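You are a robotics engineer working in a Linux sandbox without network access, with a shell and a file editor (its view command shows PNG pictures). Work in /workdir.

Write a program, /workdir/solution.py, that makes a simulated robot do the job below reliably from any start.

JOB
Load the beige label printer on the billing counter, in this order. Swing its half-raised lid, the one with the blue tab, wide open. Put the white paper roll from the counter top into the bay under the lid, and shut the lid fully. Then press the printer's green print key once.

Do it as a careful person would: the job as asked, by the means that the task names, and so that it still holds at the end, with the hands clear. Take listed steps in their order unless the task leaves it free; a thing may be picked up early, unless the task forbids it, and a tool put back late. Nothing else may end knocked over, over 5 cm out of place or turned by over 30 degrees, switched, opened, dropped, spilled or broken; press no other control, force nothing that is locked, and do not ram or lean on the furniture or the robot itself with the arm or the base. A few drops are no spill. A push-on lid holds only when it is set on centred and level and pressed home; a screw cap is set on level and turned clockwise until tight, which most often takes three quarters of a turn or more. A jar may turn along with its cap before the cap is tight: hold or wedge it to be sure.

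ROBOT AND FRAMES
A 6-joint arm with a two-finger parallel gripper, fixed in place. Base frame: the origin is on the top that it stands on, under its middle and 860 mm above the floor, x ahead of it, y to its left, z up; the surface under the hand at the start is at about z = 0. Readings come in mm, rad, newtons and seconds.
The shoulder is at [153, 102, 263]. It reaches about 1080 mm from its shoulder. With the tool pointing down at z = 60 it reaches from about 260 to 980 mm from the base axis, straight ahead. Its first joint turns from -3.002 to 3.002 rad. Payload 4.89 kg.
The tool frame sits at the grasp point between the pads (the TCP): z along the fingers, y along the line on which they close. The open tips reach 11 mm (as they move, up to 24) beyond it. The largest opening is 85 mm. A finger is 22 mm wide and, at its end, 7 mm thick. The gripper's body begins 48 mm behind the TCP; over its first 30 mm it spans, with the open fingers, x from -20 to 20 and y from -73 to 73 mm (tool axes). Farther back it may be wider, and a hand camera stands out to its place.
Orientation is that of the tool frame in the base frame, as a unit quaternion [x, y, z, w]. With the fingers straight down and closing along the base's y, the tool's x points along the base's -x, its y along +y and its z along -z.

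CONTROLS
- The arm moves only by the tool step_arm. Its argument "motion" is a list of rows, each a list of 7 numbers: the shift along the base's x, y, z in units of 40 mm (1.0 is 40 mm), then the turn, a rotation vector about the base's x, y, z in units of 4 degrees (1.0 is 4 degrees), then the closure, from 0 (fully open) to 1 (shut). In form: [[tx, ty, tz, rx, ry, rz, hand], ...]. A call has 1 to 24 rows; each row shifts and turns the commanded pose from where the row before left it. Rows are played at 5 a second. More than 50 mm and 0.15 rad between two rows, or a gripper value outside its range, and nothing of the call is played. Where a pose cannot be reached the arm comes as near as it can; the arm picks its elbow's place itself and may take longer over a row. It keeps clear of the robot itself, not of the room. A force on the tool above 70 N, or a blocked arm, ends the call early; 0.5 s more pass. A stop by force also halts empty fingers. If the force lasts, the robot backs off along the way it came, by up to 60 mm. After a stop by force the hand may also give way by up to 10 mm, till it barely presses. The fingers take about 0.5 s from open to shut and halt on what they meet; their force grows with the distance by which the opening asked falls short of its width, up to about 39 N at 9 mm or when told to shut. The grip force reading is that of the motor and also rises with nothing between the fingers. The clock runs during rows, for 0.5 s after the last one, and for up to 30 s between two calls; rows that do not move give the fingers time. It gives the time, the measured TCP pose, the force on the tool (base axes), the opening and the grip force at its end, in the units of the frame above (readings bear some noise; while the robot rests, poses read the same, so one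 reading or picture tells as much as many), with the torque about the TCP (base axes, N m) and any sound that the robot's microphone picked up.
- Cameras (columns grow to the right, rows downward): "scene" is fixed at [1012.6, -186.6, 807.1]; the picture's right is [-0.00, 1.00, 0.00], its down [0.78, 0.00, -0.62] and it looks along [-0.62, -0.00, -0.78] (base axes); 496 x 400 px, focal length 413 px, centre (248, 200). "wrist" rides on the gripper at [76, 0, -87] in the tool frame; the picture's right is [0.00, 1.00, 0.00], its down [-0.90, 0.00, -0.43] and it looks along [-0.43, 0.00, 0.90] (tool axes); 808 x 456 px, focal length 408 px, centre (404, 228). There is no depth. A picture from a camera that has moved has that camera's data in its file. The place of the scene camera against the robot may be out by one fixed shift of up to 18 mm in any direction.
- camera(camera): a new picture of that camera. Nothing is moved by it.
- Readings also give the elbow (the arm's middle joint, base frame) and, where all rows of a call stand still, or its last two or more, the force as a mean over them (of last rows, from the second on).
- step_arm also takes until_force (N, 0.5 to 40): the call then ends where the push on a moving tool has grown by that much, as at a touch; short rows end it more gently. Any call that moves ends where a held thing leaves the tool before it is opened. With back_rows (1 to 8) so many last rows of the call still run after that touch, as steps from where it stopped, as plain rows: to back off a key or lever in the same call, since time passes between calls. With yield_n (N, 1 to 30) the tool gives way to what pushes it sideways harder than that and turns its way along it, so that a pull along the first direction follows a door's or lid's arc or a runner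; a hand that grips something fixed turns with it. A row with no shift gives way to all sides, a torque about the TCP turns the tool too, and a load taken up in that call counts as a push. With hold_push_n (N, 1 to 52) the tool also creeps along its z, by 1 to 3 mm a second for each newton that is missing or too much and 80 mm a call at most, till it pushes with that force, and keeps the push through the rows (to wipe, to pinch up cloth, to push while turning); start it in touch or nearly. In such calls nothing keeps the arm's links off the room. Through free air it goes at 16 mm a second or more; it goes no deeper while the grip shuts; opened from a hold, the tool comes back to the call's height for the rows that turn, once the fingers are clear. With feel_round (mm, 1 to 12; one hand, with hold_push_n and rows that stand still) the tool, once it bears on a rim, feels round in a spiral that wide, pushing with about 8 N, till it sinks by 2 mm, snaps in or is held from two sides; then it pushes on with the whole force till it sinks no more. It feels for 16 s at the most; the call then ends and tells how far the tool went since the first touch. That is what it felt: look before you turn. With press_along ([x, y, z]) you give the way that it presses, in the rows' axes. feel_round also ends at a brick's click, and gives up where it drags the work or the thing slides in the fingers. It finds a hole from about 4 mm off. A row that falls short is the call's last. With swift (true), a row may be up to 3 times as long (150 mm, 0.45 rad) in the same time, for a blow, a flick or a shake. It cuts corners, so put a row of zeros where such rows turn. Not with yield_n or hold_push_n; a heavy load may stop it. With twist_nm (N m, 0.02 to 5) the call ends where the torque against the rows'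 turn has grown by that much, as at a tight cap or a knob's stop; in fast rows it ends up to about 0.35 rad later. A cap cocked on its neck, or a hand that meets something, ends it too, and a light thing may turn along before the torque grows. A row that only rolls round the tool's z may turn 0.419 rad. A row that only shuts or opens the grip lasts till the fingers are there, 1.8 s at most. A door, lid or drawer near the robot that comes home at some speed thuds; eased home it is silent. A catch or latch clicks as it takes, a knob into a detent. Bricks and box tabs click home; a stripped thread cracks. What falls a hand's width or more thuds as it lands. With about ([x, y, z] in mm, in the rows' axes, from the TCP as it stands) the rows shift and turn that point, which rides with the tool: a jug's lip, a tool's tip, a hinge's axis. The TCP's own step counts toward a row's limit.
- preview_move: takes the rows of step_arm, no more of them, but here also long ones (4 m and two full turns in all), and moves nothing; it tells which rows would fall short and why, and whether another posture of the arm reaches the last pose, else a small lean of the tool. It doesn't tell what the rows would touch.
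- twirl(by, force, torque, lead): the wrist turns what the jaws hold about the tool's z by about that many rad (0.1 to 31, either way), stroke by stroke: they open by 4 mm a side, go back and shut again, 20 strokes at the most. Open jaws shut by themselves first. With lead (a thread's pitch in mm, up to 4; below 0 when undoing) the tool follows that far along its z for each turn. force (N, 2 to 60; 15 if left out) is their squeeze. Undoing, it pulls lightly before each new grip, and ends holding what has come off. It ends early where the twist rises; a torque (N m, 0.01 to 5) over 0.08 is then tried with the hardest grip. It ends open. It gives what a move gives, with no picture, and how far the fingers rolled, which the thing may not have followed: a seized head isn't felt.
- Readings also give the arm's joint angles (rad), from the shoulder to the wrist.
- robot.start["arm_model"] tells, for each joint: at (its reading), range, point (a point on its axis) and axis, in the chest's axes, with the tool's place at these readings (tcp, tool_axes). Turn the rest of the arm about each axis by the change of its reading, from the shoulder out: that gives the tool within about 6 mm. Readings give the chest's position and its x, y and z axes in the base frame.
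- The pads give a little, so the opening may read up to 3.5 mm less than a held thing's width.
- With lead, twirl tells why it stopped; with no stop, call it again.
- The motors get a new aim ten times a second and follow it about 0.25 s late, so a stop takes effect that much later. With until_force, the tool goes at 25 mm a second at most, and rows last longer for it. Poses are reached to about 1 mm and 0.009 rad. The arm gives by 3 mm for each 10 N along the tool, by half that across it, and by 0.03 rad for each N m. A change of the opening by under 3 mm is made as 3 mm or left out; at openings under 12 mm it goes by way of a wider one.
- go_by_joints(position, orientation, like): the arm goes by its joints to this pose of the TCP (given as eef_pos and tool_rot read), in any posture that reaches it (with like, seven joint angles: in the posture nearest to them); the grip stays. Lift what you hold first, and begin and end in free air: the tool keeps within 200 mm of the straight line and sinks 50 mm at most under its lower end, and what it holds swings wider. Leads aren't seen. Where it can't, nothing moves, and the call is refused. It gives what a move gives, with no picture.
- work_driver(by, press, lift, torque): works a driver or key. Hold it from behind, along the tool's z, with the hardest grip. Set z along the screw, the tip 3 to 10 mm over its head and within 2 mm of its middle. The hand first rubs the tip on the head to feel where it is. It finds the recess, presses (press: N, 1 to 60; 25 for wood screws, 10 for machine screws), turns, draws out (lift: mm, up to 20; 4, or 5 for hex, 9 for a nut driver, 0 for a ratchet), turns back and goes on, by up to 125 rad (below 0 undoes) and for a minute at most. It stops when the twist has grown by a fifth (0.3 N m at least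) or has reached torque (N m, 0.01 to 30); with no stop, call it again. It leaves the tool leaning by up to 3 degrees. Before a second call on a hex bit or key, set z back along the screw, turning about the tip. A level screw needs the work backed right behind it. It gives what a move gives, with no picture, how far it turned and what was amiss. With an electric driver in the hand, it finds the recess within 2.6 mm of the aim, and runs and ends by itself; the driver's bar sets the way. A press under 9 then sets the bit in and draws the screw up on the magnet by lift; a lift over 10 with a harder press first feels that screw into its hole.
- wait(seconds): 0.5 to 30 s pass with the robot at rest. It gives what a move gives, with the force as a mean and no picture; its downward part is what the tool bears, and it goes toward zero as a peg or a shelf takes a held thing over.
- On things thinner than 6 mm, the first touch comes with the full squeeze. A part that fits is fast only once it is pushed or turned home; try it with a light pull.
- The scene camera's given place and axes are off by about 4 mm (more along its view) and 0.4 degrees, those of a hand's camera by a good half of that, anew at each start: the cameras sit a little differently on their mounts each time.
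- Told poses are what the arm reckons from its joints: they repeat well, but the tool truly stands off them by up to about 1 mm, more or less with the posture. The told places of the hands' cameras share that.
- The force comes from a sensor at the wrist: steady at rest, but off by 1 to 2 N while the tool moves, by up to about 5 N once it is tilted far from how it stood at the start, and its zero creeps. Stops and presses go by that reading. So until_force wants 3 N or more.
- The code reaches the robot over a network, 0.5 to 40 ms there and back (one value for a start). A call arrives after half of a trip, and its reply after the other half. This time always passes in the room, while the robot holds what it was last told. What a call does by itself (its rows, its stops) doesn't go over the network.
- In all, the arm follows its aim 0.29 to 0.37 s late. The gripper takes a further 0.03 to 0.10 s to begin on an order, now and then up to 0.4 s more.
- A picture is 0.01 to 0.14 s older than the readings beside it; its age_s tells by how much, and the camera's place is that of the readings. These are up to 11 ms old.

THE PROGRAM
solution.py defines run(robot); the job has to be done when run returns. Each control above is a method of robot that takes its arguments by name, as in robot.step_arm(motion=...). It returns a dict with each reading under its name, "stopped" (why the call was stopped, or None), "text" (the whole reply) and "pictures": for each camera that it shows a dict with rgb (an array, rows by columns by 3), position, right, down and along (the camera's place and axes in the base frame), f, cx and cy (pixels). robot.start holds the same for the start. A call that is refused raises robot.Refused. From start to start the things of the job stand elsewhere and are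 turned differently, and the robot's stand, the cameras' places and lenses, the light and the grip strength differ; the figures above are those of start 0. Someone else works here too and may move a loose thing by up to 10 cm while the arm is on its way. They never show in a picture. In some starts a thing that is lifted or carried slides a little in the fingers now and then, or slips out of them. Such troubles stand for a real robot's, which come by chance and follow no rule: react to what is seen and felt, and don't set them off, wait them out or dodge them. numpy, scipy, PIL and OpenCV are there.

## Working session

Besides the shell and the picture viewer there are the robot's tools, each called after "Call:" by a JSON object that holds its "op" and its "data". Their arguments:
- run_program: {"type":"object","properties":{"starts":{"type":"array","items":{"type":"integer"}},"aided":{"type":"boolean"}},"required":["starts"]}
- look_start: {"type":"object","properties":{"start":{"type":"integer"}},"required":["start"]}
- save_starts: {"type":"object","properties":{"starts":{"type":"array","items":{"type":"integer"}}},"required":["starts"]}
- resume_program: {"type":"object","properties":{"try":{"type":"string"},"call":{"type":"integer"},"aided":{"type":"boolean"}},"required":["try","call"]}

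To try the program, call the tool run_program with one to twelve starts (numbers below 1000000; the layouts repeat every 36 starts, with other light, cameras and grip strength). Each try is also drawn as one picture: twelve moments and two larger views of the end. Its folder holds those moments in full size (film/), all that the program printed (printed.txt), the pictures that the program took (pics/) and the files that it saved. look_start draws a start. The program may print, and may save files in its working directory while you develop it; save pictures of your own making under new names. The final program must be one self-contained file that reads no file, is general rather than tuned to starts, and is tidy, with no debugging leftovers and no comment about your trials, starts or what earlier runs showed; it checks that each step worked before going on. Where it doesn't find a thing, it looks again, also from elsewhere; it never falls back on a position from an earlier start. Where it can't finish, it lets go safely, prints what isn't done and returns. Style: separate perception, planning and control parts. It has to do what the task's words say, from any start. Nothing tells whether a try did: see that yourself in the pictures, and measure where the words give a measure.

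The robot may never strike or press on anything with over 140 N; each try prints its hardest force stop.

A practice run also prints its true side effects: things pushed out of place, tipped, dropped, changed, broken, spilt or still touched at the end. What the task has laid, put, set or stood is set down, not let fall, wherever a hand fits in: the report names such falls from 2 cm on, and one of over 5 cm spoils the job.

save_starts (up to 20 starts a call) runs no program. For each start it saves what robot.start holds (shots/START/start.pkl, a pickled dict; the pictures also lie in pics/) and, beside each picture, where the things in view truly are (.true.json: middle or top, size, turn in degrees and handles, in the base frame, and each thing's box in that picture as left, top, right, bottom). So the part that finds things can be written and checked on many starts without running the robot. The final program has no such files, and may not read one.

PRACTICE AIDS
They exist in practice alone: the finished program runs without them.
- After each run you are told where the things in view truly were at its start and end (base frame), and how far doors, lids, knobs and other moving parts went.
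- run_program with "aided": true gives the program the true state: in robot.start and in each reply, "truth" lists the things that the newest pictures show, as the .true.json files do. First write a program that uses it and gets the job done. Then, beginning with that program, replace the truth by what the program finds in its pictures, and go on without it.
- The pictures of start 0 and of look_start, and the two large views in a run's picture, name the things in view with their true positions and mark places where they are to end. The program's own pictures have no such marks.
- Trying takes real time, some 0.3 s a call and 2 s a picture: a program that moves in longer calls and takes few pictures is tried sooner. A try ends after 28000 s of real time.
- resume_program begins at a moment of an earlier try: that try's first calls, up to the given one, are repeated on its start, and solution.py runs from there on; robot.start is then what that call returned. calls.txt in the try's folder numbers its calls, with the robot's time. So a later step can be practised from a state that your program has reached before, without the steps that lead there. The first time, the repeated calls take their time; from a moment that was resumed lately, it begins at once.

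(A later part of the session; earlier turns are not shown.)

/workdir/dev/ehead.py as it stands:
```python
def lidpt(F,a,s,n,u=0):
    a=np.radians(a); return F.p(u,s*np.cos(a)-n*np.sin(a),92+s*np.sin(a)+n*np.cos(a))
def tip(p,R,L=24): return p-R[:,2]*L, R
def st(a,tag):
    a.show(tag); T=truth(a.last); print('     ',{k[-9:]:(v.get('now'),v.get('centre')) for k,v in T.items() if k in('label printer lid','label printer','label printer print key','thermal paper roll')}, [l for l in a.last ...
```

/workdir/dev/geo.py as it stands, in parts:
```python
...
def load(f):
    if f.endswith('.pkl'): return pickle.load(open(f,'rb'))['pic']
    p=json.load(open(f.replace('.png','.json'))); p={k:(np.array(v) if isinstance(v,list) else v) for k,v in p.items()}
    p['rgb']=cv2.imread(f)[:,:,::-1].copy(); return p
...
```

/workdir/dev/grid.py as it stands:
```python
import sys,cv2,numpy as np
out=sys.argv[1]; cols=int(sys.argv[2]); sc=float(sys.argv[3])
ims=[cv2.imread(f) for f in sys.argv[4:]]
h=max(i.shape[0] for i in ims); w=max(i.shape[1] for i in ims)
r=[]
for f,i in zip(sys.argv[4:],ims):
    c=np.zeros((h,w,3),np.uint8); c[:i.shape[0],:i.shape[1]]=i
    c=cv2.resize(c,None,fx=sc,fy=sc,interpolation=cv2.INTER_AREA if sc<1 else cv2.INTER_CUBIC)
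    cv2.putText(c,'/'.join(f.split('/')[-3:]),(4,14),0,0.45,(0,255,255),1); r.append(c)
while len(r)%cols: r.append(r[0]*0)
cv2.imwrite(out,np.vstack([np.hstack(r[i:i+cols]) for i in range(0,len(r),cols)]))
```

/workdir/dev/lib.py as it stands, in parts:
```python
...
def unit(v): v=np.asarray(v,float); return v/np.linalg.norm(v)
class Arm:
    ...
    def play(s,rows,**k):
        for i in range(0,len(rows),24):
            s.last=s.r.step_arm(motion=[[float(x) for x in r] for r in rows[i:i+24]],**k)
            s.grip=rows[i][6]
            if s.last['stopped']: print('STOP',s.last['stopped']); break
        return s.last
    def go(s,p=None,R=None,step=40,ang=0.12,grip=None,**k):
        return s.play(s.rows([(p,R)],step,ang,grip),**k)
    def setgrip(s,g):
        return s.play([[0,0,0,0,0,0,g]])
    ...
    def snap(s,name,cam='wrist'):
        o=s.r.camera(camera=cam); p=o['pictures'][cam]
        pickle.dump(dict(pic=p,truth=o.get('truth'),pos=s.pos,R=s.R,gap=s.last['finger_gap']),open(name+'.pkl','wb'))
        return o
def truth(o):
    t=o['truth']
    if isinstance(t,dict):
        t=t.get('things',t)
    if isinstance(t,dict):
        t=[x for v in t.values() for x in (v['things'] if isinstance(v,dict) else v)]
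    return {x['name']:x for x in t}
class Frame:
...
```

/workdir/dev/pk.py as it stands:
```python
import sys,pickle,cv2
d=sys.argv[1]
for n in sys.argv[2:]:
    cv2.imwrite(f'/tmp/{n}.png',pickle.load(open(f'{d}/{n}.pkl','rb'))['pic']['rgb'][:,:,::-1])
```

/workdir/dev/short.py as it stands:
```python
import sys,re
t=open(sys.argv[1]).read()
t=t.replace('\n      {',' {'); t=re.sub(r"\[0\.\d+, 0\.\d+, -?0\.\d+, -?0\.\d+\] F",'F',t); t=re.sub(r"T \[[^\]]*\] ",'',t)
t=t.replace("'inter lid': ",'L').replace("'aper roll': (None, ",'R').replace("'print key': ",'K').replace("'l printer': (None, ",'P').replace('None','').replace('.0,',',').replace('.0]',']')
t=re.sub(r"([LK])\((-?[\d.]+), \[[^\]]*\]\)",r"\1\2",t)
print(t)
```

```bash
cd /workdir; for s in 15; do python3 dev/short.py runs/006_start$s/printed.txt | sed 's/stopped in row \([0-9]*\): the force on the tool changed[^{"]*/UF\1/g' | cut -c1-260 | head -22; done; for s in 1 2 4 7 10 21 24; do echo == $s; python3 dev/short.py runs/006_start$s/printed.txt | sed 's/stopped in row \([0-9]*\): the force on the tool changed[^{"]*/UF\1/g; s/the held thing left the tool[^{]*/LEFT/' | grep -E '^(grip|lift|over|set|rel|o100)' | sed 's/K-0, //; s/\[.mean.*//'| cut -c1-150; done
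```

```text
look0 4.6 [109.7, -484, 341.1] F [0.1, 0.7, 0.6] gap 85.1 0.1   {L30, R[195, -233, 29]), K-0, P[111, -483, 43])} []
pre 7.6 [124.3, -469.5, 164.1] F [-1.4, 0.3, -0.7] gap 0.0 26.9   {L30, R[195, -233, 29]), K-0, P[111, -483, 43])} []
o96 17.2 [9.1, -585, 228.7] F [-0.3, 0.7, 0.6] gap 0.0 22.8   {L95.9, R[195, -233, 29]), K-0, P[111, -483, 43])} []
STOP UF7
o100 19.5 [2.8, -591.4, 228.6] F [0.9, 0.4, 0.3] gap 0.0 22.6 UF7{L100, R[195, -233, 29]), K-0, P[111, -483, 43])} ["UF7"]
open 22.0 [110.2, -483, 339.4] F [0.3, 0.9, 0.5] gap 85.1 0.1   {L100, R[195, -233, 29]), K-0, P[111, -483, 43])} []
{'name': 'thermal paper roll', 'centre': [195, -233, 29], 'size': [56, 56, 57], 'yaw': -138, 'tilt': 0, 'foot_top_z': [0, 57]}
{'name': 'thermal paper roll', 'centre': [195, -233, 29], 'size': [56, 56, 57], 'yaw': -138, 'tilt': 0, 'foot_top_z': [0, 57]}
grip 28.6 [195.6, -232.8, 106.9] F [0.6, 0.4, 0.5] gap 0.0 25.9   {L100, R[195, -233, 29]), K-0, P[111, -483, 43])} ['mean force: [0.47, 0.33, 0.39]']
lift 30.4 [194.9, -232.4, 223.8] F [0.5, -0.1, 0.2] gap 0.0 25.9   {L100, R[195, -233, 29]), K-0, P[111, -483, 43])} []
over 33.5 [50.9, -544.7, 164.7] F [0.3, -0.4, 0.6] gap 0.0 26.1   {L100, R[195, -233, 29]), K-0, P[111, -483, 43])} []
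set 38.7 [50.8, -543, 50.7] F [0.4, 0.4, 1] gap 0.0 25.8   {L100, R[195, -233, 29]), K-0, P[111, -483, 43])} []
rel 40.0 [50.3, -542.5, 50.6] F [0.7, 0.7, 0.5] gap 63.5 0.0   {L100, R[195, -233, 29]), K-0, P[111, -483, 43])} ['mean force: [0.46, 0.43, 0.46]']
loaded 43.8 [110.2, -483.8, 340.1] F [-0.3, 0, 0.2] gap 85.1 0.0   {L100, R[195, -233, 29]), K-0, P[111, -483, 43])} []
c4 48.1 [-6.1, -600.9, 276.9] F [0, 0.6, 0.8] gap 59.2 0.1   {L100, R[195, -233, 29]), K-0, P[111, -483, 43])} ["out of reach, approached as far as the arm can: row 1 (row 1: the arm would meet the robot's body; short by 7.0 mm and 0.0 rad)"]
c0 94.4 [75, -519.3, 113.8] F [-0.1, 0, 0.7] gap 59.2 0.2   {L100, R[195, -233, 29]), K-0, P[111, -483, 43])} []
shut 97.0 [110.3, -484.1, 340.4] F [0.4, 0.7, -0.3] gap 85.1 0.1   {L100, R[195, -233, 29]), K-0, P[111, -483, 43])} []
STOP UF6
touch 103.1 [152.3, -483.8, 109.3] F [-0.8, 0, 1.5] gap 0.0 22.6 UF6{L100, R[195, -233, 29]), K-0, P[111, -483, 43])} ["UF6"]
k14 116.0 [145.2, -490.7, 111.3] F [1.1, 2.5, 3] gap 0.0 23.1   {L100, R[195, -233, 29]), K2.2, P[111, -483, 43])} ['heard: click']
click
more 116.8 [144.5, -491.1, 111.4] F [1.9, 2.4, 3.8] gap 0.0 23.2   {L100, R[195, -233, 29]), K2.8, P[111, -483, 43])} []
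== 1
o100 17.8 [419.4, -415.8, 229] F [0.7, 0.8, -0.3] gap 0.0 26.4   {L100, R[740, 49, 29]), P[420, -263, 43])} []
grip 29.8 [681.6, 61.6, 49] F [0, -1, 2.3] gap 56.1 36.2   {L100, R[682, 63, 29]), P[420, -263, 43])} 
lift 31.6 [680.9, 62, 164.8] F [0, -1.1, -0.8] gap 56.1 35.5   {L100, R[681, 63, 144])} []
over 34.4 [498.5, -226.6, 165.3] F [-0.2, -0.8, 0] gap 0.0 29.2 stopped in row 13: LEFT{L100, R[547, -177, 29]), P[420, -263, 43])} ['heard: thud', 's
grip 46.3 [546.6, -176.6, 48.8] F [-0.1, -1.5, 0.6] gap 56.1 35.5   {L100, R[547, -177, 29]), P[420, -263, 43])} 
lift 48.1 [546.3, -176.6, 165.7] F [-0.1, -0.6, -0.9] gap 56.1 35.3   {L100, R[547, -176, 145]), P[420, -263, 43])} []
over 50.2 [420, -347.8, 164.3] F [-0.2, -0.6, -1.2] gap 56.1 35.1   {L100, R[420, -348, 144]), P[420, -263, 43])} []
set 55.5 [420.7, -348.2, 56.7] F [-0.2, -1, 1.4] gap 56.1 35.7 UF3{L100, R[420, -348, 37]), P[420, -263, 43])} ["UF3"]
rel 56.5 [420.7, -348.2, 56.6] F [-0.2, -1.1, 0.5] gap 62.7 0.0   {L100, R[420, -348, 37]), P[420, -263, 43])} 
== 2
o100 18.4 [419.7, -415.8, 228] F [-0.6, 0, -0.2] gap 0.0 17.8   {L99.9, R[708, 87, 29]), P[420, -263, 43])} []
grip 31.0 [707.8, 87.2, 47.8] F [-0.2, 0.5, 0.6] gap 54.8 27.4   {L99.9, R[708, 87, 29]), K-0} 
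lift 32.9 [707.5, 87.2, 164.2] F [0.2, 0, -1] gap 54.8 27.4   {L99.9, R[708, 87, 145]), K-0} []
over 37.2 [419.7, -348.2, 164.1] F [-0.5, -0.5, -1.1] gap 54.8 27.3   {L99.9, R[420, -348, 145]), P[420, -263, 43])} []
set 42.6 [420.1, -348.1, 55.7] F [-0.5, 0.1, 1.7] gap 54.8 27.9 UF3{L99.9, R[420, -348, 37]), P[420, -263, 43])} ["UF3"]
rel 43.8 [420.1, -348, 55.7] F [-0.5, -0.2, 0.7] gap 63.2 0.2   {L99.9, R[420, -348, 37]), P[420, -263, 43])} 
== 4
o100 18.3 [420, -366.3, 229.7] F [-0.9, 1.1, 0.1] gap 0.0 22.7   {L100, R[405, 61, 29]), P[420, -213, 43])} []
grip 29.5 [405.8, 61.2, 48.5] F [-0.3, -0.6, -0.7] gap 55.8 32.7   {L100, R[405, 61, 29]), P[420, -213, 43])} 
lift 31.5 [405.4, 60.7, 165.7] F [-0.5, 0, -0.4] gap 16.4 3.8 stopped in row 6: LEFT{L100, R[436, 63, 29]), P[420, -213, 43])} ['heard: thud', 'stoppe
grip 41.6 [435.7, 63.5, 48.4] F [-0.6, -0.5, -0.5] gap 55.0 32.2   {L100, R[435, 63, 29]), P[420, -213, 43])} 
lift 43.4 [435.8, 63.3, 165.8] F [-1.1, 0.3, -0.9] gap 16.4 4.1 stopped in row 6: LEFT{L100, R[436, 61, 29]), P[420, -213, 43])} ['heard: thud', 'stop
grip 53.5 [435.7, 61, 47.9] F [0.2, 0.5, -0.6] gap 55.4 32.2   {L100, R[435, 61, 29]), P[420, -213, 43])} 
lift 55.3 [435.8, 60.5, 165.5] F [-0.1, -0.3, -2] gap 55.4 32.5   {L100, R[435, 61, 146]), P[420, -213, 43])} []
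over 58.4 [420.5, -298.3, 164.8] F [0, -0.2, -0.9] gap 55.4 32.7   {L100, R[420, -298, 145]), P[420, -213, 43])} []
set 63.7 [420.1, -298.2, 56.1] F [-0.8, -0.4, -0.3] gap 55.4 33.2 UF3{L100, R[419, -297, 37]), P[420, -213, 43])} ["UF3"]
rel 64.7 [420.1, -298.2, 56] F [-0.7, -0.1, -0.8] gap 63.2 0.0   {L100, R[419, -297, 37]), P[420, -213, 43])} 
== 7
o100 19.0 [469.1, -366.1, 228.6] F [-0.5, 2.1, 0.5] gap 0.0 10.9 UF7{L100, R[596, -99, 29]), P[469, -212, 43])} ["UF7"]
grip 29.7 [595.9, -98.8, 48.4] F [0.2, 0.9, 1.2] gap 55.6 20.7   {L100, R[595, -99, 29]), P[469, -212, 43])} 
lift 31.5 [595.9, -98.7, 165.1] F [0.1, 0.8, -1.2] gap 55.6 20.8   {L100, R[596, -99, 145]), P[469, -212, 43])} []
over 33.7 [469, -298.2, 164.7] F [1.1, 0.9, -0.3] gap 55.6 20.2   {L100, R[469, -298, 145]), P[469, -212, 43])} []
set 39.0 [468.9, -298.1, 56.3] F [0.9, 0.9, 1.2] gap 55.6 20.5 UF3{L100, R[469, -298, 37]), P[469, -212, 43])} ["UF3"]
rel 40.1 [468.9, -298.1, 56.3] F [0.2, 1.3, 0.6] gap 62.7 0.1   {L100, R[469, -298, 37]), P[469, -212, 43])} 
== 10
o100 18.2 [420.3, -365.9, 227.9] F [0.6, 0.6, 0.7] gap 0.0 17.3 UF7{L100, R[375, 2, 29]), P[420, -213, 43])} ["UF7"]
grip 28.7 [374.9, 2.3, 48.4] F [1, -0.1, 0.5] gap 55.7 20.3   {L100, R[375, 2, 29]), P[420, -213, 43])} 
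lift 30.5 [374.6, 2.1, 165.6] F [0.3, 0.6, -0.6] gap 55.7 20.9   {L100, R[374, 2, 146]), P[420, -213, 43])} []
over 33.3 [420.1, -298.8, 164.6] F [0, 0.6, 0] gap 55.7 21.2   {L100, R[421, -299, 144]), P[420, -213, 43])} []
set 38.6 [420.7, -298.3, 56.2] F [0.1, 0.3, 0.7] gap 55.7 20.6 UF3{L100, R[422, -298, 37]), P[420, -213, 43])} ["UF3"]
rel 39.6 [419.7, -297.5, 56.4] F [0.6, 0.1, 0.4] gap 62.7 0.0   {L100, R[422, -298, 37]), P[420, -213, 43])} 
== 21
o100 16.8 [591.7, 3.2, 229.1] F [-1, 0.6, -0.1] gap 0.0 26.9 UF6{L100, R[233, 216, 29]), P[483, 111, 43])} ["UF6"]
grip 28.0 [232.4, 215.6, 61.1] F [-0.2, 0, -0.1] gap 55.6 36.8   {L100, R[233, 216, 29]), P[483, 111, 43])} 
lift 29.9 [231.9, 215.5, 178.2] F [0, -0.5, -1.4] gap 55.6 36.6   {L100, R[232, 215, 146]), P[483, 111, 43])} []
over 32.9 [544.9, 51.2, 164.4] [0.001, 1, -0.001, 0.001] F [0, -0.1, -0.9] gap 55.6 36.1   {L100, R[545, 51, 132]), P[483, 111, 43])} []
set 37.7 [543.9, 50.2, 69] [0.001, 1, 0, 0.001] F [0.1, -0.2, 0.9] gap 55.6 37.1 UF3{L100, R[544, 50, 37]), P[483, 111, 43])} ["UF3"]
rel 38.8 [543.9, 50.2, 69] [0.001, 1, 0, 0.001] F [0, -0.1, 0.3] gap 63.6 0.1   {L100, R[544, 50, 37]), P[483, 111, 43])} 
== 24
o100 18.6 [470.6, -415.7, 228.4] F [-0.2, 1, 0.6] gap 0.0 19.2 UF6{L100, R[346, 49, 29]), P[470, -263, 43])} ["UF6"]
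grip 30.5 [345.8, 48.8, 48.2] F [0.8, 0, 2.7] gap 55.9 29.1   {L100, R[347, 49, 29]), P[470, -263, 43])} 
lift 32.2 [345.3, 48.8, 154.2] F [-0.2, 0.6, -0.2] gap 0.0 23.0 stopped in row 6: LEFT{L100, R[337, 49, 29]), P[470, -263, 43])} ['stopped in row 6: t
grip 42.6 [337.3, 49.1, 48.5] F [0.4, 0.1, 0.2] gap 55.9 28.6   {L100, R[338, 49, 29]), P[470, -263, 43])} 
lift 44.5 [337, 49.3, 165.6] F [-0.3, 0.1, -0.7] gap 55.9 28.5   {L100, R[338, 49, 146]), P[470, -263, 43])} []
over 48.0 [470.7, -348.7, 165.4] F [-0.1, 0.7, -1.3] gap 55.9 27.9   {L100, R[471, -349, 146]), P[470, -263, 43])} []
set 53.4 [469.9, -348.2, 56.8] F [-0.1, -0.3, 1.3] gap 55.2 27.3 UF3{L100, R[471, -349, 37]), P[470, -263, 43])} ["UF3"]
rel 54.5 [469.9, -348.1, 56.7] F [-0.3, 0.3, 0.2] gap 63.7 0.0   {L100, R[471, -349, 37]), P[470, -263, 43])} 
```

```bash
cd /workdir; python3 dev/short.py runs/006_start24/printed.txt | sed 's/stopped in row \([0-9]*\): the force on the tool changed[^{"]*/UF\1/g' | grep -E '^(rel|loaded|c4|c0)' | cut -c1-170;  python3 dev/short.py runs/006_start1/printed.txt | grep -E "^\{|^open" | cut -c1-130; ls runs/006_start15/film; python3 -c "
import pickle
for s in (0,15,21):
    d=pickle.load(open(f'shots/{s}/start.pkl','rb')); print(d['arm_model']['range'][0], d['chest axes'])
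"; cd runs/006_start15; python3 /workdir/dev/pk.py . scene0 near0;  python3 /workdir/dev/grid.py /workdir/dev/g.png 3 1.2 $(ls film/*.* | sed -n '3,8p')
```

```text
rel 54.5 [469.9, -348.1, 56.7] F [-0.3, 0.3, 0.2] gap 63.7 0.0   {L100, R[471, -349, 37]), K-0, P[470, -263, 43])} ['mean force: [-0.38, 0.09, 0.52]']
loaded 58.5 [470.1, -263.6, 340.2] F [-0.4, 0.9, -0.1] gap 85.1 0.0   {L100, R[471, -349, 37]), K-0, P[470, -263, 43])} []
c4 71.9 [470, -317.9, 122.4] F [0.2, 0.3, 0.6] gap 59.1 0.0   {L4.2, R[457, -322, 37]), K-0, P[470, -263, 43])} []
c0 74.9 [470, -316.7, 114.4] F [-0.1, 0.2, 2] gap 59.6 0.4 UF12{L-0, R[457, -322, 37]), K-0, P[470, -263, 43])} ["UF12"]
open 20.2 [419.8, -263.2, 339.9] F [0.7, -0.8, -0.6] gap 85.1 0.2   {L100, R[740, 49, 29]), K-0, P[420, -263, 43])} []
{'name': 'thermal paper roll', 'centre': [740, 49, 29], 'size': [56, 56, 57], 'yaw': 14, 'tilt': 0, 'foot_top_z': [0, 57]}
{'name': 'thermal paper roll', 'centre': [681, 62, 29], 'size': [56, 56, 57], 'yaw': 21, 'tilt': 0, 'foot_top_z': [0, 57]}
{'name': 'thermal paper roll', 'centre': [547, -177, 29], 'size': [56, 56, 57], 'yaw': 19, 'tilt': 0, 'foot_top_z': [0, 57]}
{'name': 'thermal paper roll', 'centre': [547, -177, 29], 'size': [56, 56, 57], 'yaw': 19, 'tilt': 0, 'foot_top_z': [0, 57]}
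00_0s.png
01_17s.png
02_27s.png
03_39s.png
04_53s.png
05_64s.png
06_70s.png
07_81s.png
08_91s.png
09_103s.png
10_115s.png
11_122s.png
[-2.96706, 2.96706] [[1.0, -0.0002, 0.0], [0.0002, 1.0, 0.0], [0.0, 0.0, 1.0]]
[-2.96706, 2.96706] [[1.0, 0.0002, 0.0], [-0.0002, 1.0, 0.0], [0.0, 0.0, 1.0]]
[-2.96706, 2.96706] [[1.0, 0.0004, 0.0], [-0.0004, 1.0, 0.0], [0.0, 0.0, 1.0]]
```

View /workdir/dev/g.png

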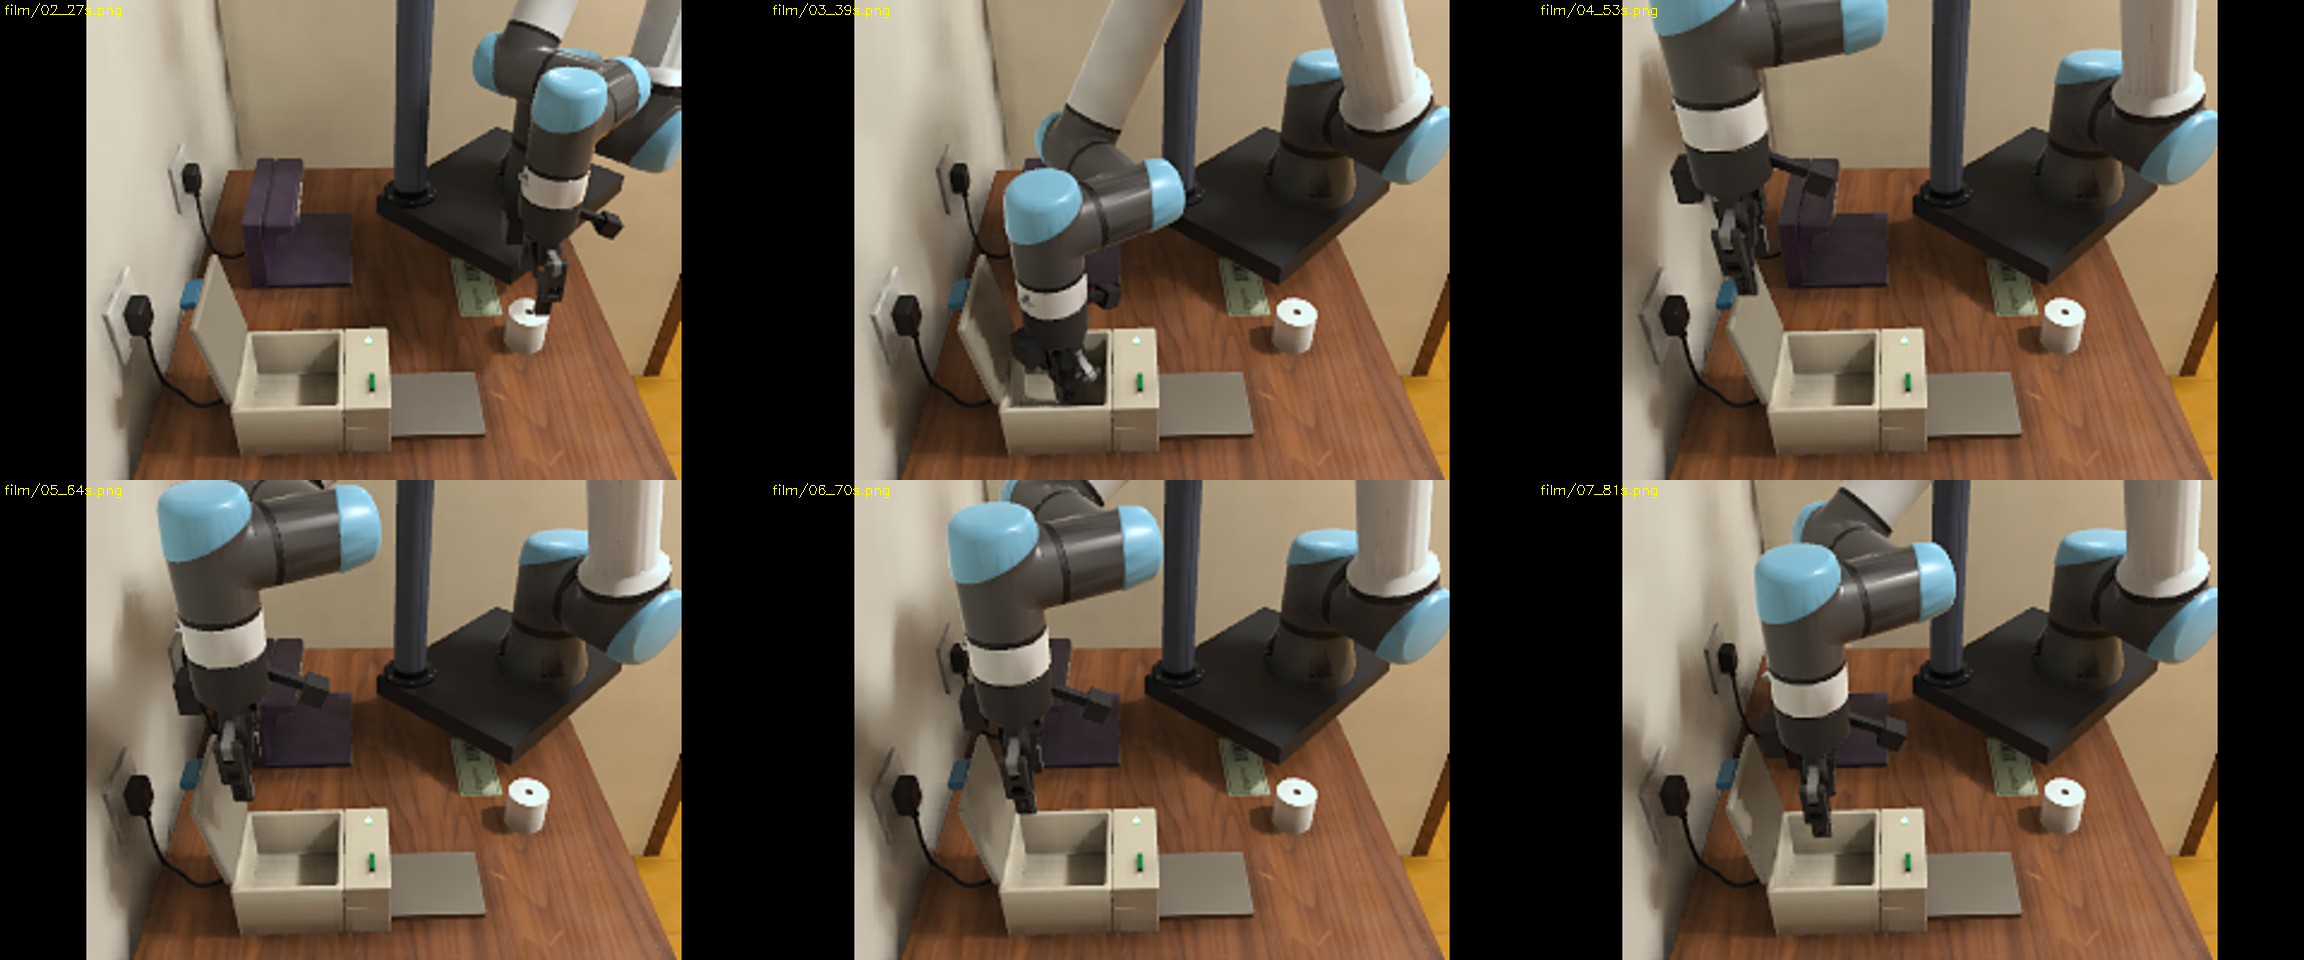

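```bash
cd /workdir; cat > dev/e5.py <<'E'
def run(robot):
    a=Arm(robot); T=truth(robot.start); F=Frame(T); roll=np.array(T['thermal paper roll']['centre'])*[1,1,0]
    a.go(F.p(0,150,340),F.R(0,0))
    def pv(wps,g=0):
        rows=a.rows(wps,step=5000,ang=1.0,grip=g); t=time.time()
        return robot.preview_move(motion=[[float(x) for x in r] for r in rows])
    f=open('pv.txt','w')
    for lean in (0,12,24):
      out=[]
      for h in range(-150,181,30):
        R=F.R(h,0); R=Rot.from_rotvec(np.cross(Z,unit(roll))*np.radians(lean)).as_matrix()@R
        o=pv([(roll+Z*200,R),(roll+Z*95,R),(roll+Z*48,R)])
        print(lean,h,o,file=f)
    for g in (0,.3,1):
     for u in (0,42,-42):
      for p in (0,15,30):
        R=F.R(0,p); o=pv([tip(F.p(u,-48,250),R),tip(F.p(u,-48,198),R)],g); print('close',g,u,p,o,file=f)
E
cat dev/lib.py dev/ehead.py dev/e5.py > solution.py
```

```text
(no output)
```

Call:
{"op": "run_program", "data": {"starts": [15,21], "aided": true}}

```text
start 15: the program ran to its end; ended at 6 s after 64 calls; force stops 0; side effects: none; picture: runs/007_start15/film.png
truly, at the start (base frame, mm): label printer lid middle [46.0, -548.0, 126.0], turned to 30.0 degrees (shut 0.0, open 100.0); thermal paper roll middle [195.0, -233.0, 29.0], turned -138.0 degrees; label printer print key middle [140.0, -496.0, 85.0], slid to -0.0 (shut 0.0, open 3.0); label printer plug middle [-104.0, -656.0, 150.0], turned 135.0 degrees; label printer middle [111.0, -483.0, 43.0], turned 135.0 degrees; card reader plug middle [87.0, -847.0, 150.0], turned 135.0 degrees; label printer cord middle [-72.0, -626.0, 35.0]; card reader pay key middle [322.0, -583.0, 38.0], slid to -0.0 (shut 0.0, open 3.0); card reader middle [279.0, -654.0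, 48.0], turned 135.0 degrees
truly, at the end (base frame, mm): label printer lid middle [46.0, -548.0, 126.0], turned to 30.0 degrees (shut 0.0, open 100.0); thermal paper roll middle [195.0, -233.0, 29.0], turned -138.0 degrees; label printer roll bay top [50.0, -544.0, 8.0], turned 135.0 degrees; label printer print key middle [140.0, -496.0, 85.0], slid to -0.0 (shut 0.0, open 3.0); label printer middle [111.0, -483.0, 43.0], turned 135.0 degrees; label printer plug middle [-104.0, -656.0, 150.0], turned 135.0 degrees; card reader pay key middle [322.0, -583.0, 38.0], slid to -0.0 (shut 0.0, open 3.0); label printer cord middle [-72.0, -626.0, 35.0]; card reader middle [279.0, -654.0, 48.0], turned 135.0 degrees
truly, parts that move: label printer lid turns from 0 (shut) to 100 (open) degrees: 30 at the start, 30 to 30 on the way, 30 at the end; label printer print key slides from 0 (shut) to 3 (open) mm: -0 at the start, -0 to -0 on the way, -0 at the end; card reader pay key slides from 0 (shut) to 3 (open) mm: -0 at the start, -0 to -0 on the way, -0 at the end

start 21: the program ran to its end; ended at 3 s after 64 calls; force stops 0; side effects: none; picture: runs/007_start21/film.png
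truly, at the start (base frame, mm): label printer lid middle [548.0, 46.0, 126.0], turned to 30.0 degrees (shut 0.0, open 100.0); thermal paper roll middle [233.0, 216.0, 29.0], turned 95.0 degrees; label printer roll bay top [544.0, 50.0, 8.0], turned -135.0 degrees; label printer print key middle [496.0, 141.0, 85.0], slid to -0.0 (shut 0.0, open 3.0); label printer plug middle [656.0, -104.0, 150.0], turned -135.0 degrees; note checker plug middle [437.0, -323.0, 150.0], turned -135.0 degrees; label printer cord middle [626.0, -72.0, 35.0]; label printer middle [483.0, 112.0, 43.0], turned -135.0 degrees
truly, at the end (base frame, mm): label printer lid middle [548.0, 46.0, 126.0], turned to 30.0 degrees (shut 0.0, open 100.0); thermal paper roll middle [233.0, 216.0, 29.0], turned 95.0 degrees; label printer roll bay top [544.0, 50.0, 8.0], turned -135.0 degrees; label printer print key middle [496.0, 141.0, 85.0], slid to -0.0 (shut 0.0, open 3.0); label printer middle [483.0, 112.0, 43.0], turned -135.0 degrees; label printer plug middle [656.0, -104.0, 150.0], turned -135.0 degrees; card reader pay key middle [583.0, 322.0, 38.0], slid to -0.0 (shut 0.0, open 3.0); label printer cord middle [626.0, -72.0, 35.0]; card reader middle [654.0, 280.0, 48.0], turned -135.0 degrees
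truly, parts that move: label printer lid turns from 0 (shut) to 100 (open) degrees: 30 at the start, 30 to 30 on the way, 30 at the end; label printer print key slides from 0 (shut) to 3 (open) mm: -0 at the start, -0 to -0 on the way, -0 at the end; card reader pay key slides from 0 (shut) to 3 (open) mm: -0 at the start, -0 to -0 on the way, -0 at the end
```

```bash
cd /workdir; head -c 1100 runs/007_start15/pv.txt; echo; echo; tail -n 1 runs/007_start15/pv.txt | cut -c1-600; cat > /tmp/p.py <<'E'
import re,ast
for s in (15,21):
    print('==',s)
    o=[]
    for l in open(f'runs/007_start{s}/pv.txt'):
        k,d=l.split('{',1); d='{'+d
        t=ast.literal_eval(d)['text']
        m=re.findall(r'short by ([\d.]+) mm',t)
        o.append(k.strip()+':'+('ok' if not m else ('B' if 'body' in t else 'J')+m[-1]))
    print(' | '.join(o))
E
python3 /tmp/p.py
```

```text
0 -150 {'stopped': None, 'text': 'would fall short: row 3, 4, 5 (row 3: joint 6 at its end (1 is at the shoulder); short by 34.0 mm and 0.297 rad; no clear posture reaches the last pose from here; it does with the tool turned by [0.506, -0.14, 0.0] rad about the base axes)', 'would fall short': 'row 3, 4, 5 (row 3: joint 6 at its end (1 is at the shoulder); short by 34.0 mm and 0.297 rad; no clear posture reaches the last pose from here; it does with the tool turned by [0.506, -0.14, 0.0] rad about the base axes)', 'truth': [{'name': 'label printer lid', 'centre': [46.0, -548.0, 126.0], 'handles': [[72.0, -522.0, 166.0]], 'moves': 'turns', 'axis': [0.71, -0.71, 0.0], 'pivot': [4.0, -590.0, 92.0], 'now': 30.0, 'shut_open': [0.0, 100.0]}, {'name': 'thermal paper roll', 'centre': [195.0, -233.0, 29.0], 'size': [56.0, 56.0, 57.0], 'yaw': -138.0, 'tilt': 0, 'foot_top_z': [0.0, 57.0]}, {'name': 'label printer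 print key', 'centre': [140.0, -496.0, 85.0], 'handles': [[143.0, -494.0, 85.0]], 'moves': 'slides', 'axis': [-0.71, -0.71, 0.0], 'now': -0.0, 'shut_open': [0.0, 3.0]}, {'name': 'label

close 1 -42 30 {'stopped': None, 'text': 'every row is in reach', 'every row is in reach': '', 'truth': [{'name': 'label printer lid', 'centre': [46.0, -548.0, 126.0], 'handles': [[72.0, -522.0, 166.0]], 'moves': 'turns', 'axis': [0.71, -0.71, 0.0], 'pivot': [4.0, -590.0, 92.0], 'now': 30.0, 'shut_open': [0.0, 100.0]}, {'name': 'thermal paper roll', 'centre': [195.0, -233.0, 29.0], 'size': [56.0, 56.0, 57.0], 'yaw': -138.0, 'tilt': 0, 'foot_top_z': [0.0, 57.0]}, {'name': 'label printer print key', 'centre': [140.0, -496.0, 85.0], 'handles': [[143.0, -494.0, 85.0]], 'moves': 'slides', 'axis': [
== 15
0 -150:J34.0 | 0 -120:B41.0 | 0 -90:B41.0 | 0 -60:B40.0 | 0 -30:B40.0 | 0 0:B18.0 | 0 30:B20.0 | 0 60:B41.0 | 0 90:B43.0 | 0 120:B43.0 | 0 150:B43.0 | 0 180:J75.0 | 12 -150:J48.0 | 12 -120:ok | 12 -90:ok | 12 -60:ok | 12 -30:ok | 12 0:B9.0 | 12 30:B12.0 | 12 60:ok | 12 90:ok | 12 120:ok | 12 150:ok | 12 180:J12.0 | 24 -150:J60.0 | 24 -120:J5.0 | 24 -90:ok | 24 -60:ok | 24 -30:ok | 24 0:B44.0 | 24 30:B49.0 | 24 60:ok | 24 90:ok | 24 120:ok | 24 150:ok | 24 180:J22.0 | close 0 0 0:B34.0 | close 0 0 15:ok | close 0 0 30:ok | close 0 42 0:ok | close 0 42 15:ok | close 0 42 30:ok | close 0 -42 0:B39.0 | close 0 -42 15:B23.0 | close 0 -42 30:ok | close 0.3 0 0:B34.0 | close 0.3 0 15:ok | close 0.3 0 30:ok | close 0.3 42 0:ok | close 0.3 42 15:ok | close 0.3 42 30:ok | close 0.3 -42 0:B39.0 | close 0.3 -42 15:B23.0 | close 0.3 -42 30:ok | close 1 0 0:B34.0 | close 1 0 15:ok | close 1 0 30:ok | close 1 42 0:ok | close 1 42 15:ok | close 1 42 30:ok | close 1 -42 0:B39.0 | close 1 -42 15:B23.0 | close 1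 -42 30:ok
== 21
0 -150:J67.0 | 0 -120:J22.0 | 0 -90:B12.0 | 0 -60:B12.0 | 0 -30:B10.0 | 0 0:B10.0 | 0 30:B9.0 | 0 60:B9.0 | 0 90:B9.0 | 0 120:B10.0 | 0 150:B10.0 | 0 180:J25.0 | 12 -150:J78.0 | 12 -120:J31.0 | 12 -90:ok | 12 -60:ok | 12 -30:ok | 12 0:ok | 12 30:ok | 12 60:ok | 12 90:ok | 12 120:ok | 12 150:ok | 12 180:J35.0 | 24 -150:J87.0 | 24 -120:J41.0 | 24 -90:ok | 24 -60:ok | 24 -30:ok | 24 0:ok | 24 30:ok | 24 60:ok | 24 90:ok | 24 120:ok | 24 150:ok | 24 180:J44.0 | close 0 0 0:ok | close 0 0 15:ok | close 0 0 30:ok | close 0 42 0:ok | close 0 42 15:ok | close 0 42 30:ok | close 0 -42 0:ok | close 0 -42 15:ok | close 0 -42 30:ok | close 0.3 0 0:ok | close 0.3 0 15:ok | close 0.3 0 30:ok | close 0.3 42 0:ok | close 0.3 42 15:ok | close 0.3 42 30:ok | close 0.3 -42 0:ok | close 0.3 -42 15:ok | close 0.3 -42 30:ok | close 1 0 0:ok | close 1 0 15:ok | close 1 0 30:ok | close 1 42 0:ok | close 1 42 15:ok | close 1 42 30:ok | close 1 -42 0:ok | close 1 -42 15:ok | close 1 -42 30:ok
```

```bash
cd /workdir; cat > dev/e6.py <<'E'
def run(robot):
    a=Arm(robot); T=truth(robot.start); F=Frame(T); roll=np.array(T['thermal paper roll']['centre'])
    f=open('log.txt','w')
    mode=int(robot.start['pictures']['scene']['position'][0])
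    a.go(F.p(0,150,340),F.R(0,0)); a.snap('look0')
    a.go(F.p(0,200,260),F.R(0,20),grip=1)
    pitch=lambda g: 50-(g-30)*30/70
    a.go(*tip(lidpt(F,30,160,-27),F.R(0,50)))
    a.play(a.rows([tip(lidpt(F,30,112,-27),F.R(0,50))]+[tip(lidpt(F,g,112,-15),F.R(0,pitch(g))) for g in (30,40,50,60,70,80,90,96)],step=10))
    a.go(*tip(lidpt(F,100,112,-15),F.R(0,20)),step=1.5,until_force=3); print('lid',truth(a.last)['label printer lid']['now'],file=f)
    a.go(a.pos+F.v*25+Z*10)
    a.go(F.p(0,150,340),F.R(0,0),grip=0); a.snap('open')
    k=int(abs(roll[0]))%4
    place,h={596:((-170,300),30),375:((10,250),70),708:((0,64),45),403:((125,130),-20),546:((60,380),-60)}[int(roll[0])]
    if int(roll[0])==596:
        for zz,p in ((56,0),(50,0),(56,12)):
            R=F.R(45,p); a.go(F.p(0,64,170),R,grip=0.25); a.go(F.p(0,64,zz),step=10,until_force=3); c=a.pos
            for d in (F.u,-F.u,F.v,-F.v):
                a.go(c+d*25,step=2,until_force=3); print('probe',zz,p,d,((a.pos-F.o)@F.M).round(1),truth(a.last).get('label printer',{}).get('centre'),file=f); a.go(c)
            a.go(F.p(0,64,170))
    for k in range(5):
        a.go(roll*[1,1,0]+Z*200,F.R(0,0),grip=0); roll=np.array(truth(a.snap(f'up{k}'))['thermal paper roll']['centre'])
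        a.go(roll*[1,1,0]+Z*95); roll=np.array(truth(a.snap(f'upn{k}'))['thermal paper roll']['centre']); a.go(roll*[1,1,0]+Z*95)
        a.go(roll*[1,1,0]+Z*48); a.setgrip(1); a.go(a.pos+Z*130,step=20)
        if not a.last['stopped']: a.go(F.p(*place,180),F.R(h,0))
        if not a.last['stopped']: break
        a.go(a.pos+Z*60); a.setgrip(0); roll=np.array(truth(a.snap(f'drop{k}','scene')).get('thermal paper roll',dict(centre=roll))['centre'])
    if place==(0,64): a.go(F.p(0,80,140),F.R(0,70))
    else:
        a.go(F.p(*place,130),F.R(h,60)); a.go(F.p(*place,55),step=10,until_force=4)
    a.setgrip(0); a.go(a.pos+Z*120); a.last=robot.wait(seconds=3)
    o=a.snap('lscene','scene')
    a.go(F.p(*place,300),F.R(0,0)); o=a.snap('lhigh'); r=truth(o).get('thermal paper roll'); print(r,file=f)
    if r:
        roll=np.array(r['centre'])*[1,1,0]
        for i,(hh,z) in enumerate(((0,200),(50,200),(-40,200),(0,120))):
            if z<200 and place[1]<200: z=160
            a.go(roll+Z*z,F.R(hh,0)); print(truth(a.snap(f'lie{i}')).get('thermal paper roll'),file=f)
    a.go(F.p(0,150,340),F.R(0,0)); a.snap('lend')
E
cat dev/lib.py dev/ehead.py dev/e6.py > solution.py
```

```text
(no output)
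```

Call:
{"op": "run_program", "data": {"starts": [7,10,2,5,12], "aided": true}}

```text
start 7: the program ran to its end; ended at 109 s after 81 calls; force stops 0; side effects: none; picture: runs/008_start7/film.png
truly, at the start (base frame, mm): label printer lid middle [469.0, -305.0, 126.0], turned to 30.0 degrees (shut 0.0, open 100.0); thermal paper roll middle [596.0, -99.0, 29.0], turned -131.0 degrees; label printer roll bay top [469.0, -300.0, 8.0], turned -180.0 degrees; label printer print key middle [499.0, -201.0, 85.0], slid to -0.0 (shut 0.0, open 3.0); label printer middle [469.0, -212.0, 43.0], turned -180.0 degrees; card reader pay key middle [689.0, -135.0, 38.0], slid to -0.0 (shut 0.0, open 3.0); card reader middle [709.0, -215.0, 48.0], turned -180.0 degrees; voucher card middle [699.0, 30.0, 1.0], turned -172.0 degrees; label printer plug middle [439.0, -487.0, 150.0], turned -180.0 degrees
truly, at the end (base frame, mm): label printer lid middle [469.0, -375.0, 158.0], turned to 99.9 degrees (shut 0.0, open 100.0); thermal paper roll middle [304.0, -70.0, 29.0], turned -94.0 degrees; label printer roll bay top [468.0, -299.0, 8.0], turned -180.0 degrees; label printer print key middle [497.0, -201.0, 85.0], slid to -0.0 (shut 0.0, open 3.0); label printer middle [467.0, -212.0, 43.0], turned -180.0 degrees; label printer plug middle [439.0, -487.0, 150.0], turned -180.0 degrees; card reader pay key middle [689.0, -135.0, 38.0], slid to -0.0 (shut 0.0, open 3.0); label printer cord middle [441.0, -443.0, 35.0]; card reader middle [709.0, -215.0, 48.0], turned -180.0 degrees; card reader plug middle [709.0, -487.0, 150.0], turned -180.0 degrees; card reader cord middle [713.0, -427.0, 30.0]
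truly, parts that move: label printer lid turns from 0 (shut) to 100 (open) degrees: 30 at the start, 30 to 99.9 on the way, 99.9 at the end; label printer print key slides from 0 (shut) to 3 (open) mm: -0 at the start, -0 to -0 on the way, -0 at the end; card reader pay key slides from 0 (shut) to 3 (open) mm: -0 at the start, -0 to -0 on the way, -0 at the end
STOP stopped in row 5: the force on the tool changed by as much as was asked; the commanded pose now lies on the row's line, as far along as the tool got
STOP stopped in row 5: the force on the tool changed by as much as was asked; the commanded pose now lies on the row's line, as far along as the tool got
STOP stopped in row 5: the force on the tool changed by as much as was asked; the commanded pose now lies on the row's line, as far along as the tool got
STOP stopped in row 4: the force on the tool changed by as much as was asked; the commanded pose now lies on the row's line, as far along as the tool got
STOP stopped in row 4: the force on the tool changed by as much as was asked; the commanded pose now lies on the row's line, as far along as the tool got
STOP stopped in row 3: the force on the tool changed by as much as was asked; the commanded pose now lies on the row's line, as far along as the tool got
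STOP stopped in row 4: the force on the tool changed by as much as was asked; the commanded pose now lies on the row's line, as far along as the tool got
STOP stopped in row 3: the force on the tool changed by as much as was asked; the commanded pose now lies on the row's line, as far along as the tool got
STOP stopped in row 12: the force on the tool changed by as much as was asked; the commanded pose now lies on the row's line, as far along as the tool got
STOP stopped in row 3: the force on the tool changed by as much as was asked; the commanded pose now lies on the row's line, as far along as the tool got
STOP stopped in row 3: the force on the tool changed by as much as was asked; the commanded pose now lies on the row's line, as far along as the tool got
STOP stopped in row 3: the force on the tool changed by as much as was asked; the commanded pose now lies on the row's line, as far along as the tool got
STOP stopped in row 7: the force on the tool changed by as much as was asked; the commanded pose now lies on the row's line, as far along as the tool got
STOP stopped in row 5: the held thing left the tool; the commanded pose is now the measured one

start 10: the program ran to its end; ended at 50 s after 37 calls; force stops 0; side effects: none; picture: runs/008_start10/film.png
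truly, at the start (base frame, mm): label printer lid middle [420.0, -306.0, 126.0], turned to 30.0 degrees (shut 0.0, open 100.0); thermal paper roll middle [375.0, 2.0, 29.0], turned -41.0 degrees; label printer roll bay top [420.0, -300.0, 8.0], turned 180.0 degrees; label printer print key middle [450.0, -202.0, 85.0], slid to -0.0 (shut 0.0, open 3.0); card reader pay key middle [640.0, -135.0, 38.0], slid to -0.0 (shut 0.0, open 3.0); label printer middle [420.0, -213.0, 43.0], turned 180.0 degrees; voucher card middle [650.0, 30.0, 1.0], turned -172.0 degrees
truly, at the end (base frame, mm): label printer lid middle [420.0, -376.0, 159.0], turned to 99.5 degrees (shut 0.0, open 100.0); thermal paper roll middle [460.0, -124.0, 41.0], turned 34.0 degrees; label printer roll bay top [420.0, -300.0, 8.0], turned 180.0 degrees; label printer print key middle [450.0, -202.0, 85.0], slid to -0.0 (shut 0.0, open 3.0); label printer middle [420.0, -213.0, 43.0], turned 180.0 degrees; label printer plug middle [390.0, -488.0, 150.0], turned 180.0 degrees; card reader pay key middle [640.0, -135.0, 38.0], slid to -0.0 (shut 0.0, open 3.0); label printer cord middle [392.0, -444.0, 35.0]; card reader middle [660.0, -215.0, 48.0], turned 180.0 degrees; card reader cord middle [664.0, -428.0, 30.0]
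truly, parts that move: label printer lid turns from 0 (shut) to 100 (open) degrees: 30 at the start, 30 to 99.5 on the way, 99.5 at the end; label printer print key slides from 0 (shut) to 3 (open) mm: -0 at the start, -0 to -0 on the way, -0 at the end; card reader pay key slides from 0 (shut) to 3 (open) mm: -0 at the start, -0 to -0 on the way, -0 at the end

start 2: the program ran to its end; ended at 56 s after 36 calls; force stops 0; side effects: none; picture: runs/008_start2/film.png
truly, at the start (base frame, mm): label printer lid middle [420.0, -356.0, 126.0], turned to 30.0 degrees (shut 0.0, open 100.0); thermal paper roll middle [708.0, 87.0, 29.0], turned -11.0 degrees; label printer roll bay top [420.0, -350.0, 8.0], turned 180.0 degrees; label printer print key middle [450.0, -252.0, 85.0], slid to -0.0 (shut 0.0, open 3.0); card reader pay key middle [640.0, -185.0, 38.0], slid to -0.0 (shut 0.0, open 3.0); label printer middle [420.0, -263.0, 43.0], turned 180.0 degrees; voucher card middle [650.0, -20.0, 1.0], turned -172.0 degrees; card reader middle [660.0, -265.0, 48.0], turned 180.0 degrees
truly, at the end (base frame, mm): label printer lid middle [420.0, -426.0, 158.0], turned to 99.7 degrees (shut 0.0, open 100.0); thermal paper roll middle [419.0, -329.0, 36.0], turned 0.0 degrees; label printer roll bay top [420.0, -350.0, 8.0], turned 180.0 degrees; label printer print key middle [450.0, -252.0, 85.0], slid to -0.0 (shut 0.0, open 3.0); label printer middle [420.0, -263.0, 43.0], turned 180.0 degrees; label printer plug middle [390.0, -538.0, 150.0], turned -180.0 degrees; card reader pay key middle [640.0, -185.0, 38.0], slid to -0.0 (shut 0.0, open 3.0); label printer cord middle [392.0, -494.0, 35.0]; card reader middle [660.0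, -265.0, 48.0], turned 180.0 degrees; card reader cord middle [664.0, -478.0, 30.0]
truly, parts that move: label printer lid turns from 0 (shut) to 100 (open) degrees: 30 at the start, 30 to 99.7 on the way, 99.7 at the end; label printer print key slides from 0 (shut) to 3 (open) mm: -0 at the start, -0 to -0 on the way, -0 at the end; card reader pay key slides from 0 (shut) to 3 (open) mm: -0 at the start, -0 to -0 on the way, -0 at the end; pens drawer slides from 0 (shut) to 336 (open) mm: 0 at the start, 0 to 0 on the way, 0 at the end; bags drawer slides from 0 (shut) to 336 (open) mm: 0 at the start, 0 to 0 on the way, 0 at the end

start 5: the program ran to its end; ended at 55 s after 37 calls; force stops 0; side effects: none; picture: runs/008_start5/film.png
truly, at the start (base frame, mm): label printer lid middle [470.0, -256.0, 126.0], turned to 30.0 degrees (shut 0.0, open 100.0); thermal paper roll middle [403.0, 95.0, 29.0], turned -38.0 degrees; label printer roll bay top [470.0, -250.0, 8.0], turned 180.0 degrees; label printer print key middle [500.0, -152.0, 85.0], slid to -0.0 (shut 0.0, open 3.0); note checker plug middle [130.0, -438.0, 150.0], turned 180.0 degrees; label printer plug middle [440.0, -438.0, 150.0], turned 180.0 degrees; note checker middle [130.0, -260.0, 65.0], turned 180.0 degrees; note checker cord middle [132.0, -402.0, 37.0]; label printer cord middle [442.0, -394.0, 35.0]
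truly, at the end (base frame, mm): label printer lid middle [470.0, -325.0, 159.0], turned to 99.7 degrees (shut 0.0, open 100.0); thermal paper roll middle [594.0, -183.0, 28.0], turned -21.0 degrees; label printer roll bay top [470.0, -250.0, 8.0], turned -180.0 degrees; label printer print key middle [499.0, -151.0, 85.0], slid to -0.0 (shut 0.0, open 3.0); label printer middle [469.0, -162.0, 43.0], turned -180.0 degrees; label printer plug middle [440.0, -438.0, 150.0], turned 180.0 degrees; card reader pay key middle [690.0, -85.0, 38.0], slid to -0.0 (shut 0.0, open 3.0); label printer cord middle [442.0, -394.0, 35.0]; card reader middle [710.0, -165.0, 48.0], turned 180.0 degrees; card reader cord middle [714.0, -378.0, 30.0]
truly, parts that move: label printer lid turns from 0 (shut) to 100 (open) degrees: 30 at the start, 30 to 99.7 on the way, 99.7 at the end; label printer print key slides from 0 (shut) to 3 (open) mm: -0 at the start, -0 to -0 on the way, -0 at the end; card reader pay key slides from 0 (shut) to 3 (open) mm: -0 at the start, -0 to -0 on the way, -0 at the end

start 12: the program ran to its end; ended at 58 s after 37 calls; force stops 0; side effects: none; picture: runs/008_start12/film.png
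truly, at the start (base frame, mm): label printer lid middle [470.0, -306.0, 126.0], turned to 30.0 degrees (shut 0.0, open 100.0); thermal paper roll middle [546.0, 33.0, 29.0], turned 179.0 degrees; label printer roll bay top [470.0, -300.0, 8.0], turned 180.0 degrees; label printer print key middle [500.0, -202.0, 85.0], slid to -0.0 (shut 0.0, open 3.0); label printer middle [470.0, -213.0, 43.0], turned 180.0 degrees; label printer plug middle [440.0, -488.0, 150.0], turned 180.0 degrees; card reader pay key middle [690.0, -135.0, 38.0], slid to -0.0 (shut 0.0, open 3.0)
truly, at the end (base frame, mm): label printer lid middle [470.0, -376.0, 158.0], turned to 99.8 degrees (shut 0.0, open 100.0); thermal paper roll middle [530.0, 19.0, 28.0], turned 121.0 degrees; label printer roll bay top [470.0, -300.0, 8.0], turned 180.0 degrees; label printer print key middle [500.0, -202.0, 85.0], slid to -0.0 (shut 0.0, open 3.0); label printer middle [470.0, -213.0, 43.0], turned 180.0 degrees; label printer plug middle [440.0, -488.0, 150.0], turned 180.0 degrees; card reader pay key middle [690.0, -135.0, 38.0], slid to -0.0 (shut 0.0, open 3.0); card reader middle [710.0, -215.0, 48.0], turned 180.0 degrees
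truly, parts that move: label printer lid turns from 0 (shut) to 100 (open) degrees: 30 at the start, 30 to 99.8 on the way, 99.8 at the end; label printer print key slides from 0 (shut) to 3 (open) mm: -0 at the start, -0 to -0 on the way, -0 at the end; card reader pay key slides from 0 (shut) to 3 (open) mm: -0 at the start, -0 to -0 on the way, -0 at the end; lost drawer slides from 0 (shut) to 336 (open) mm: 0 at the start, 0 to 0 on the way, 0 at the end
```

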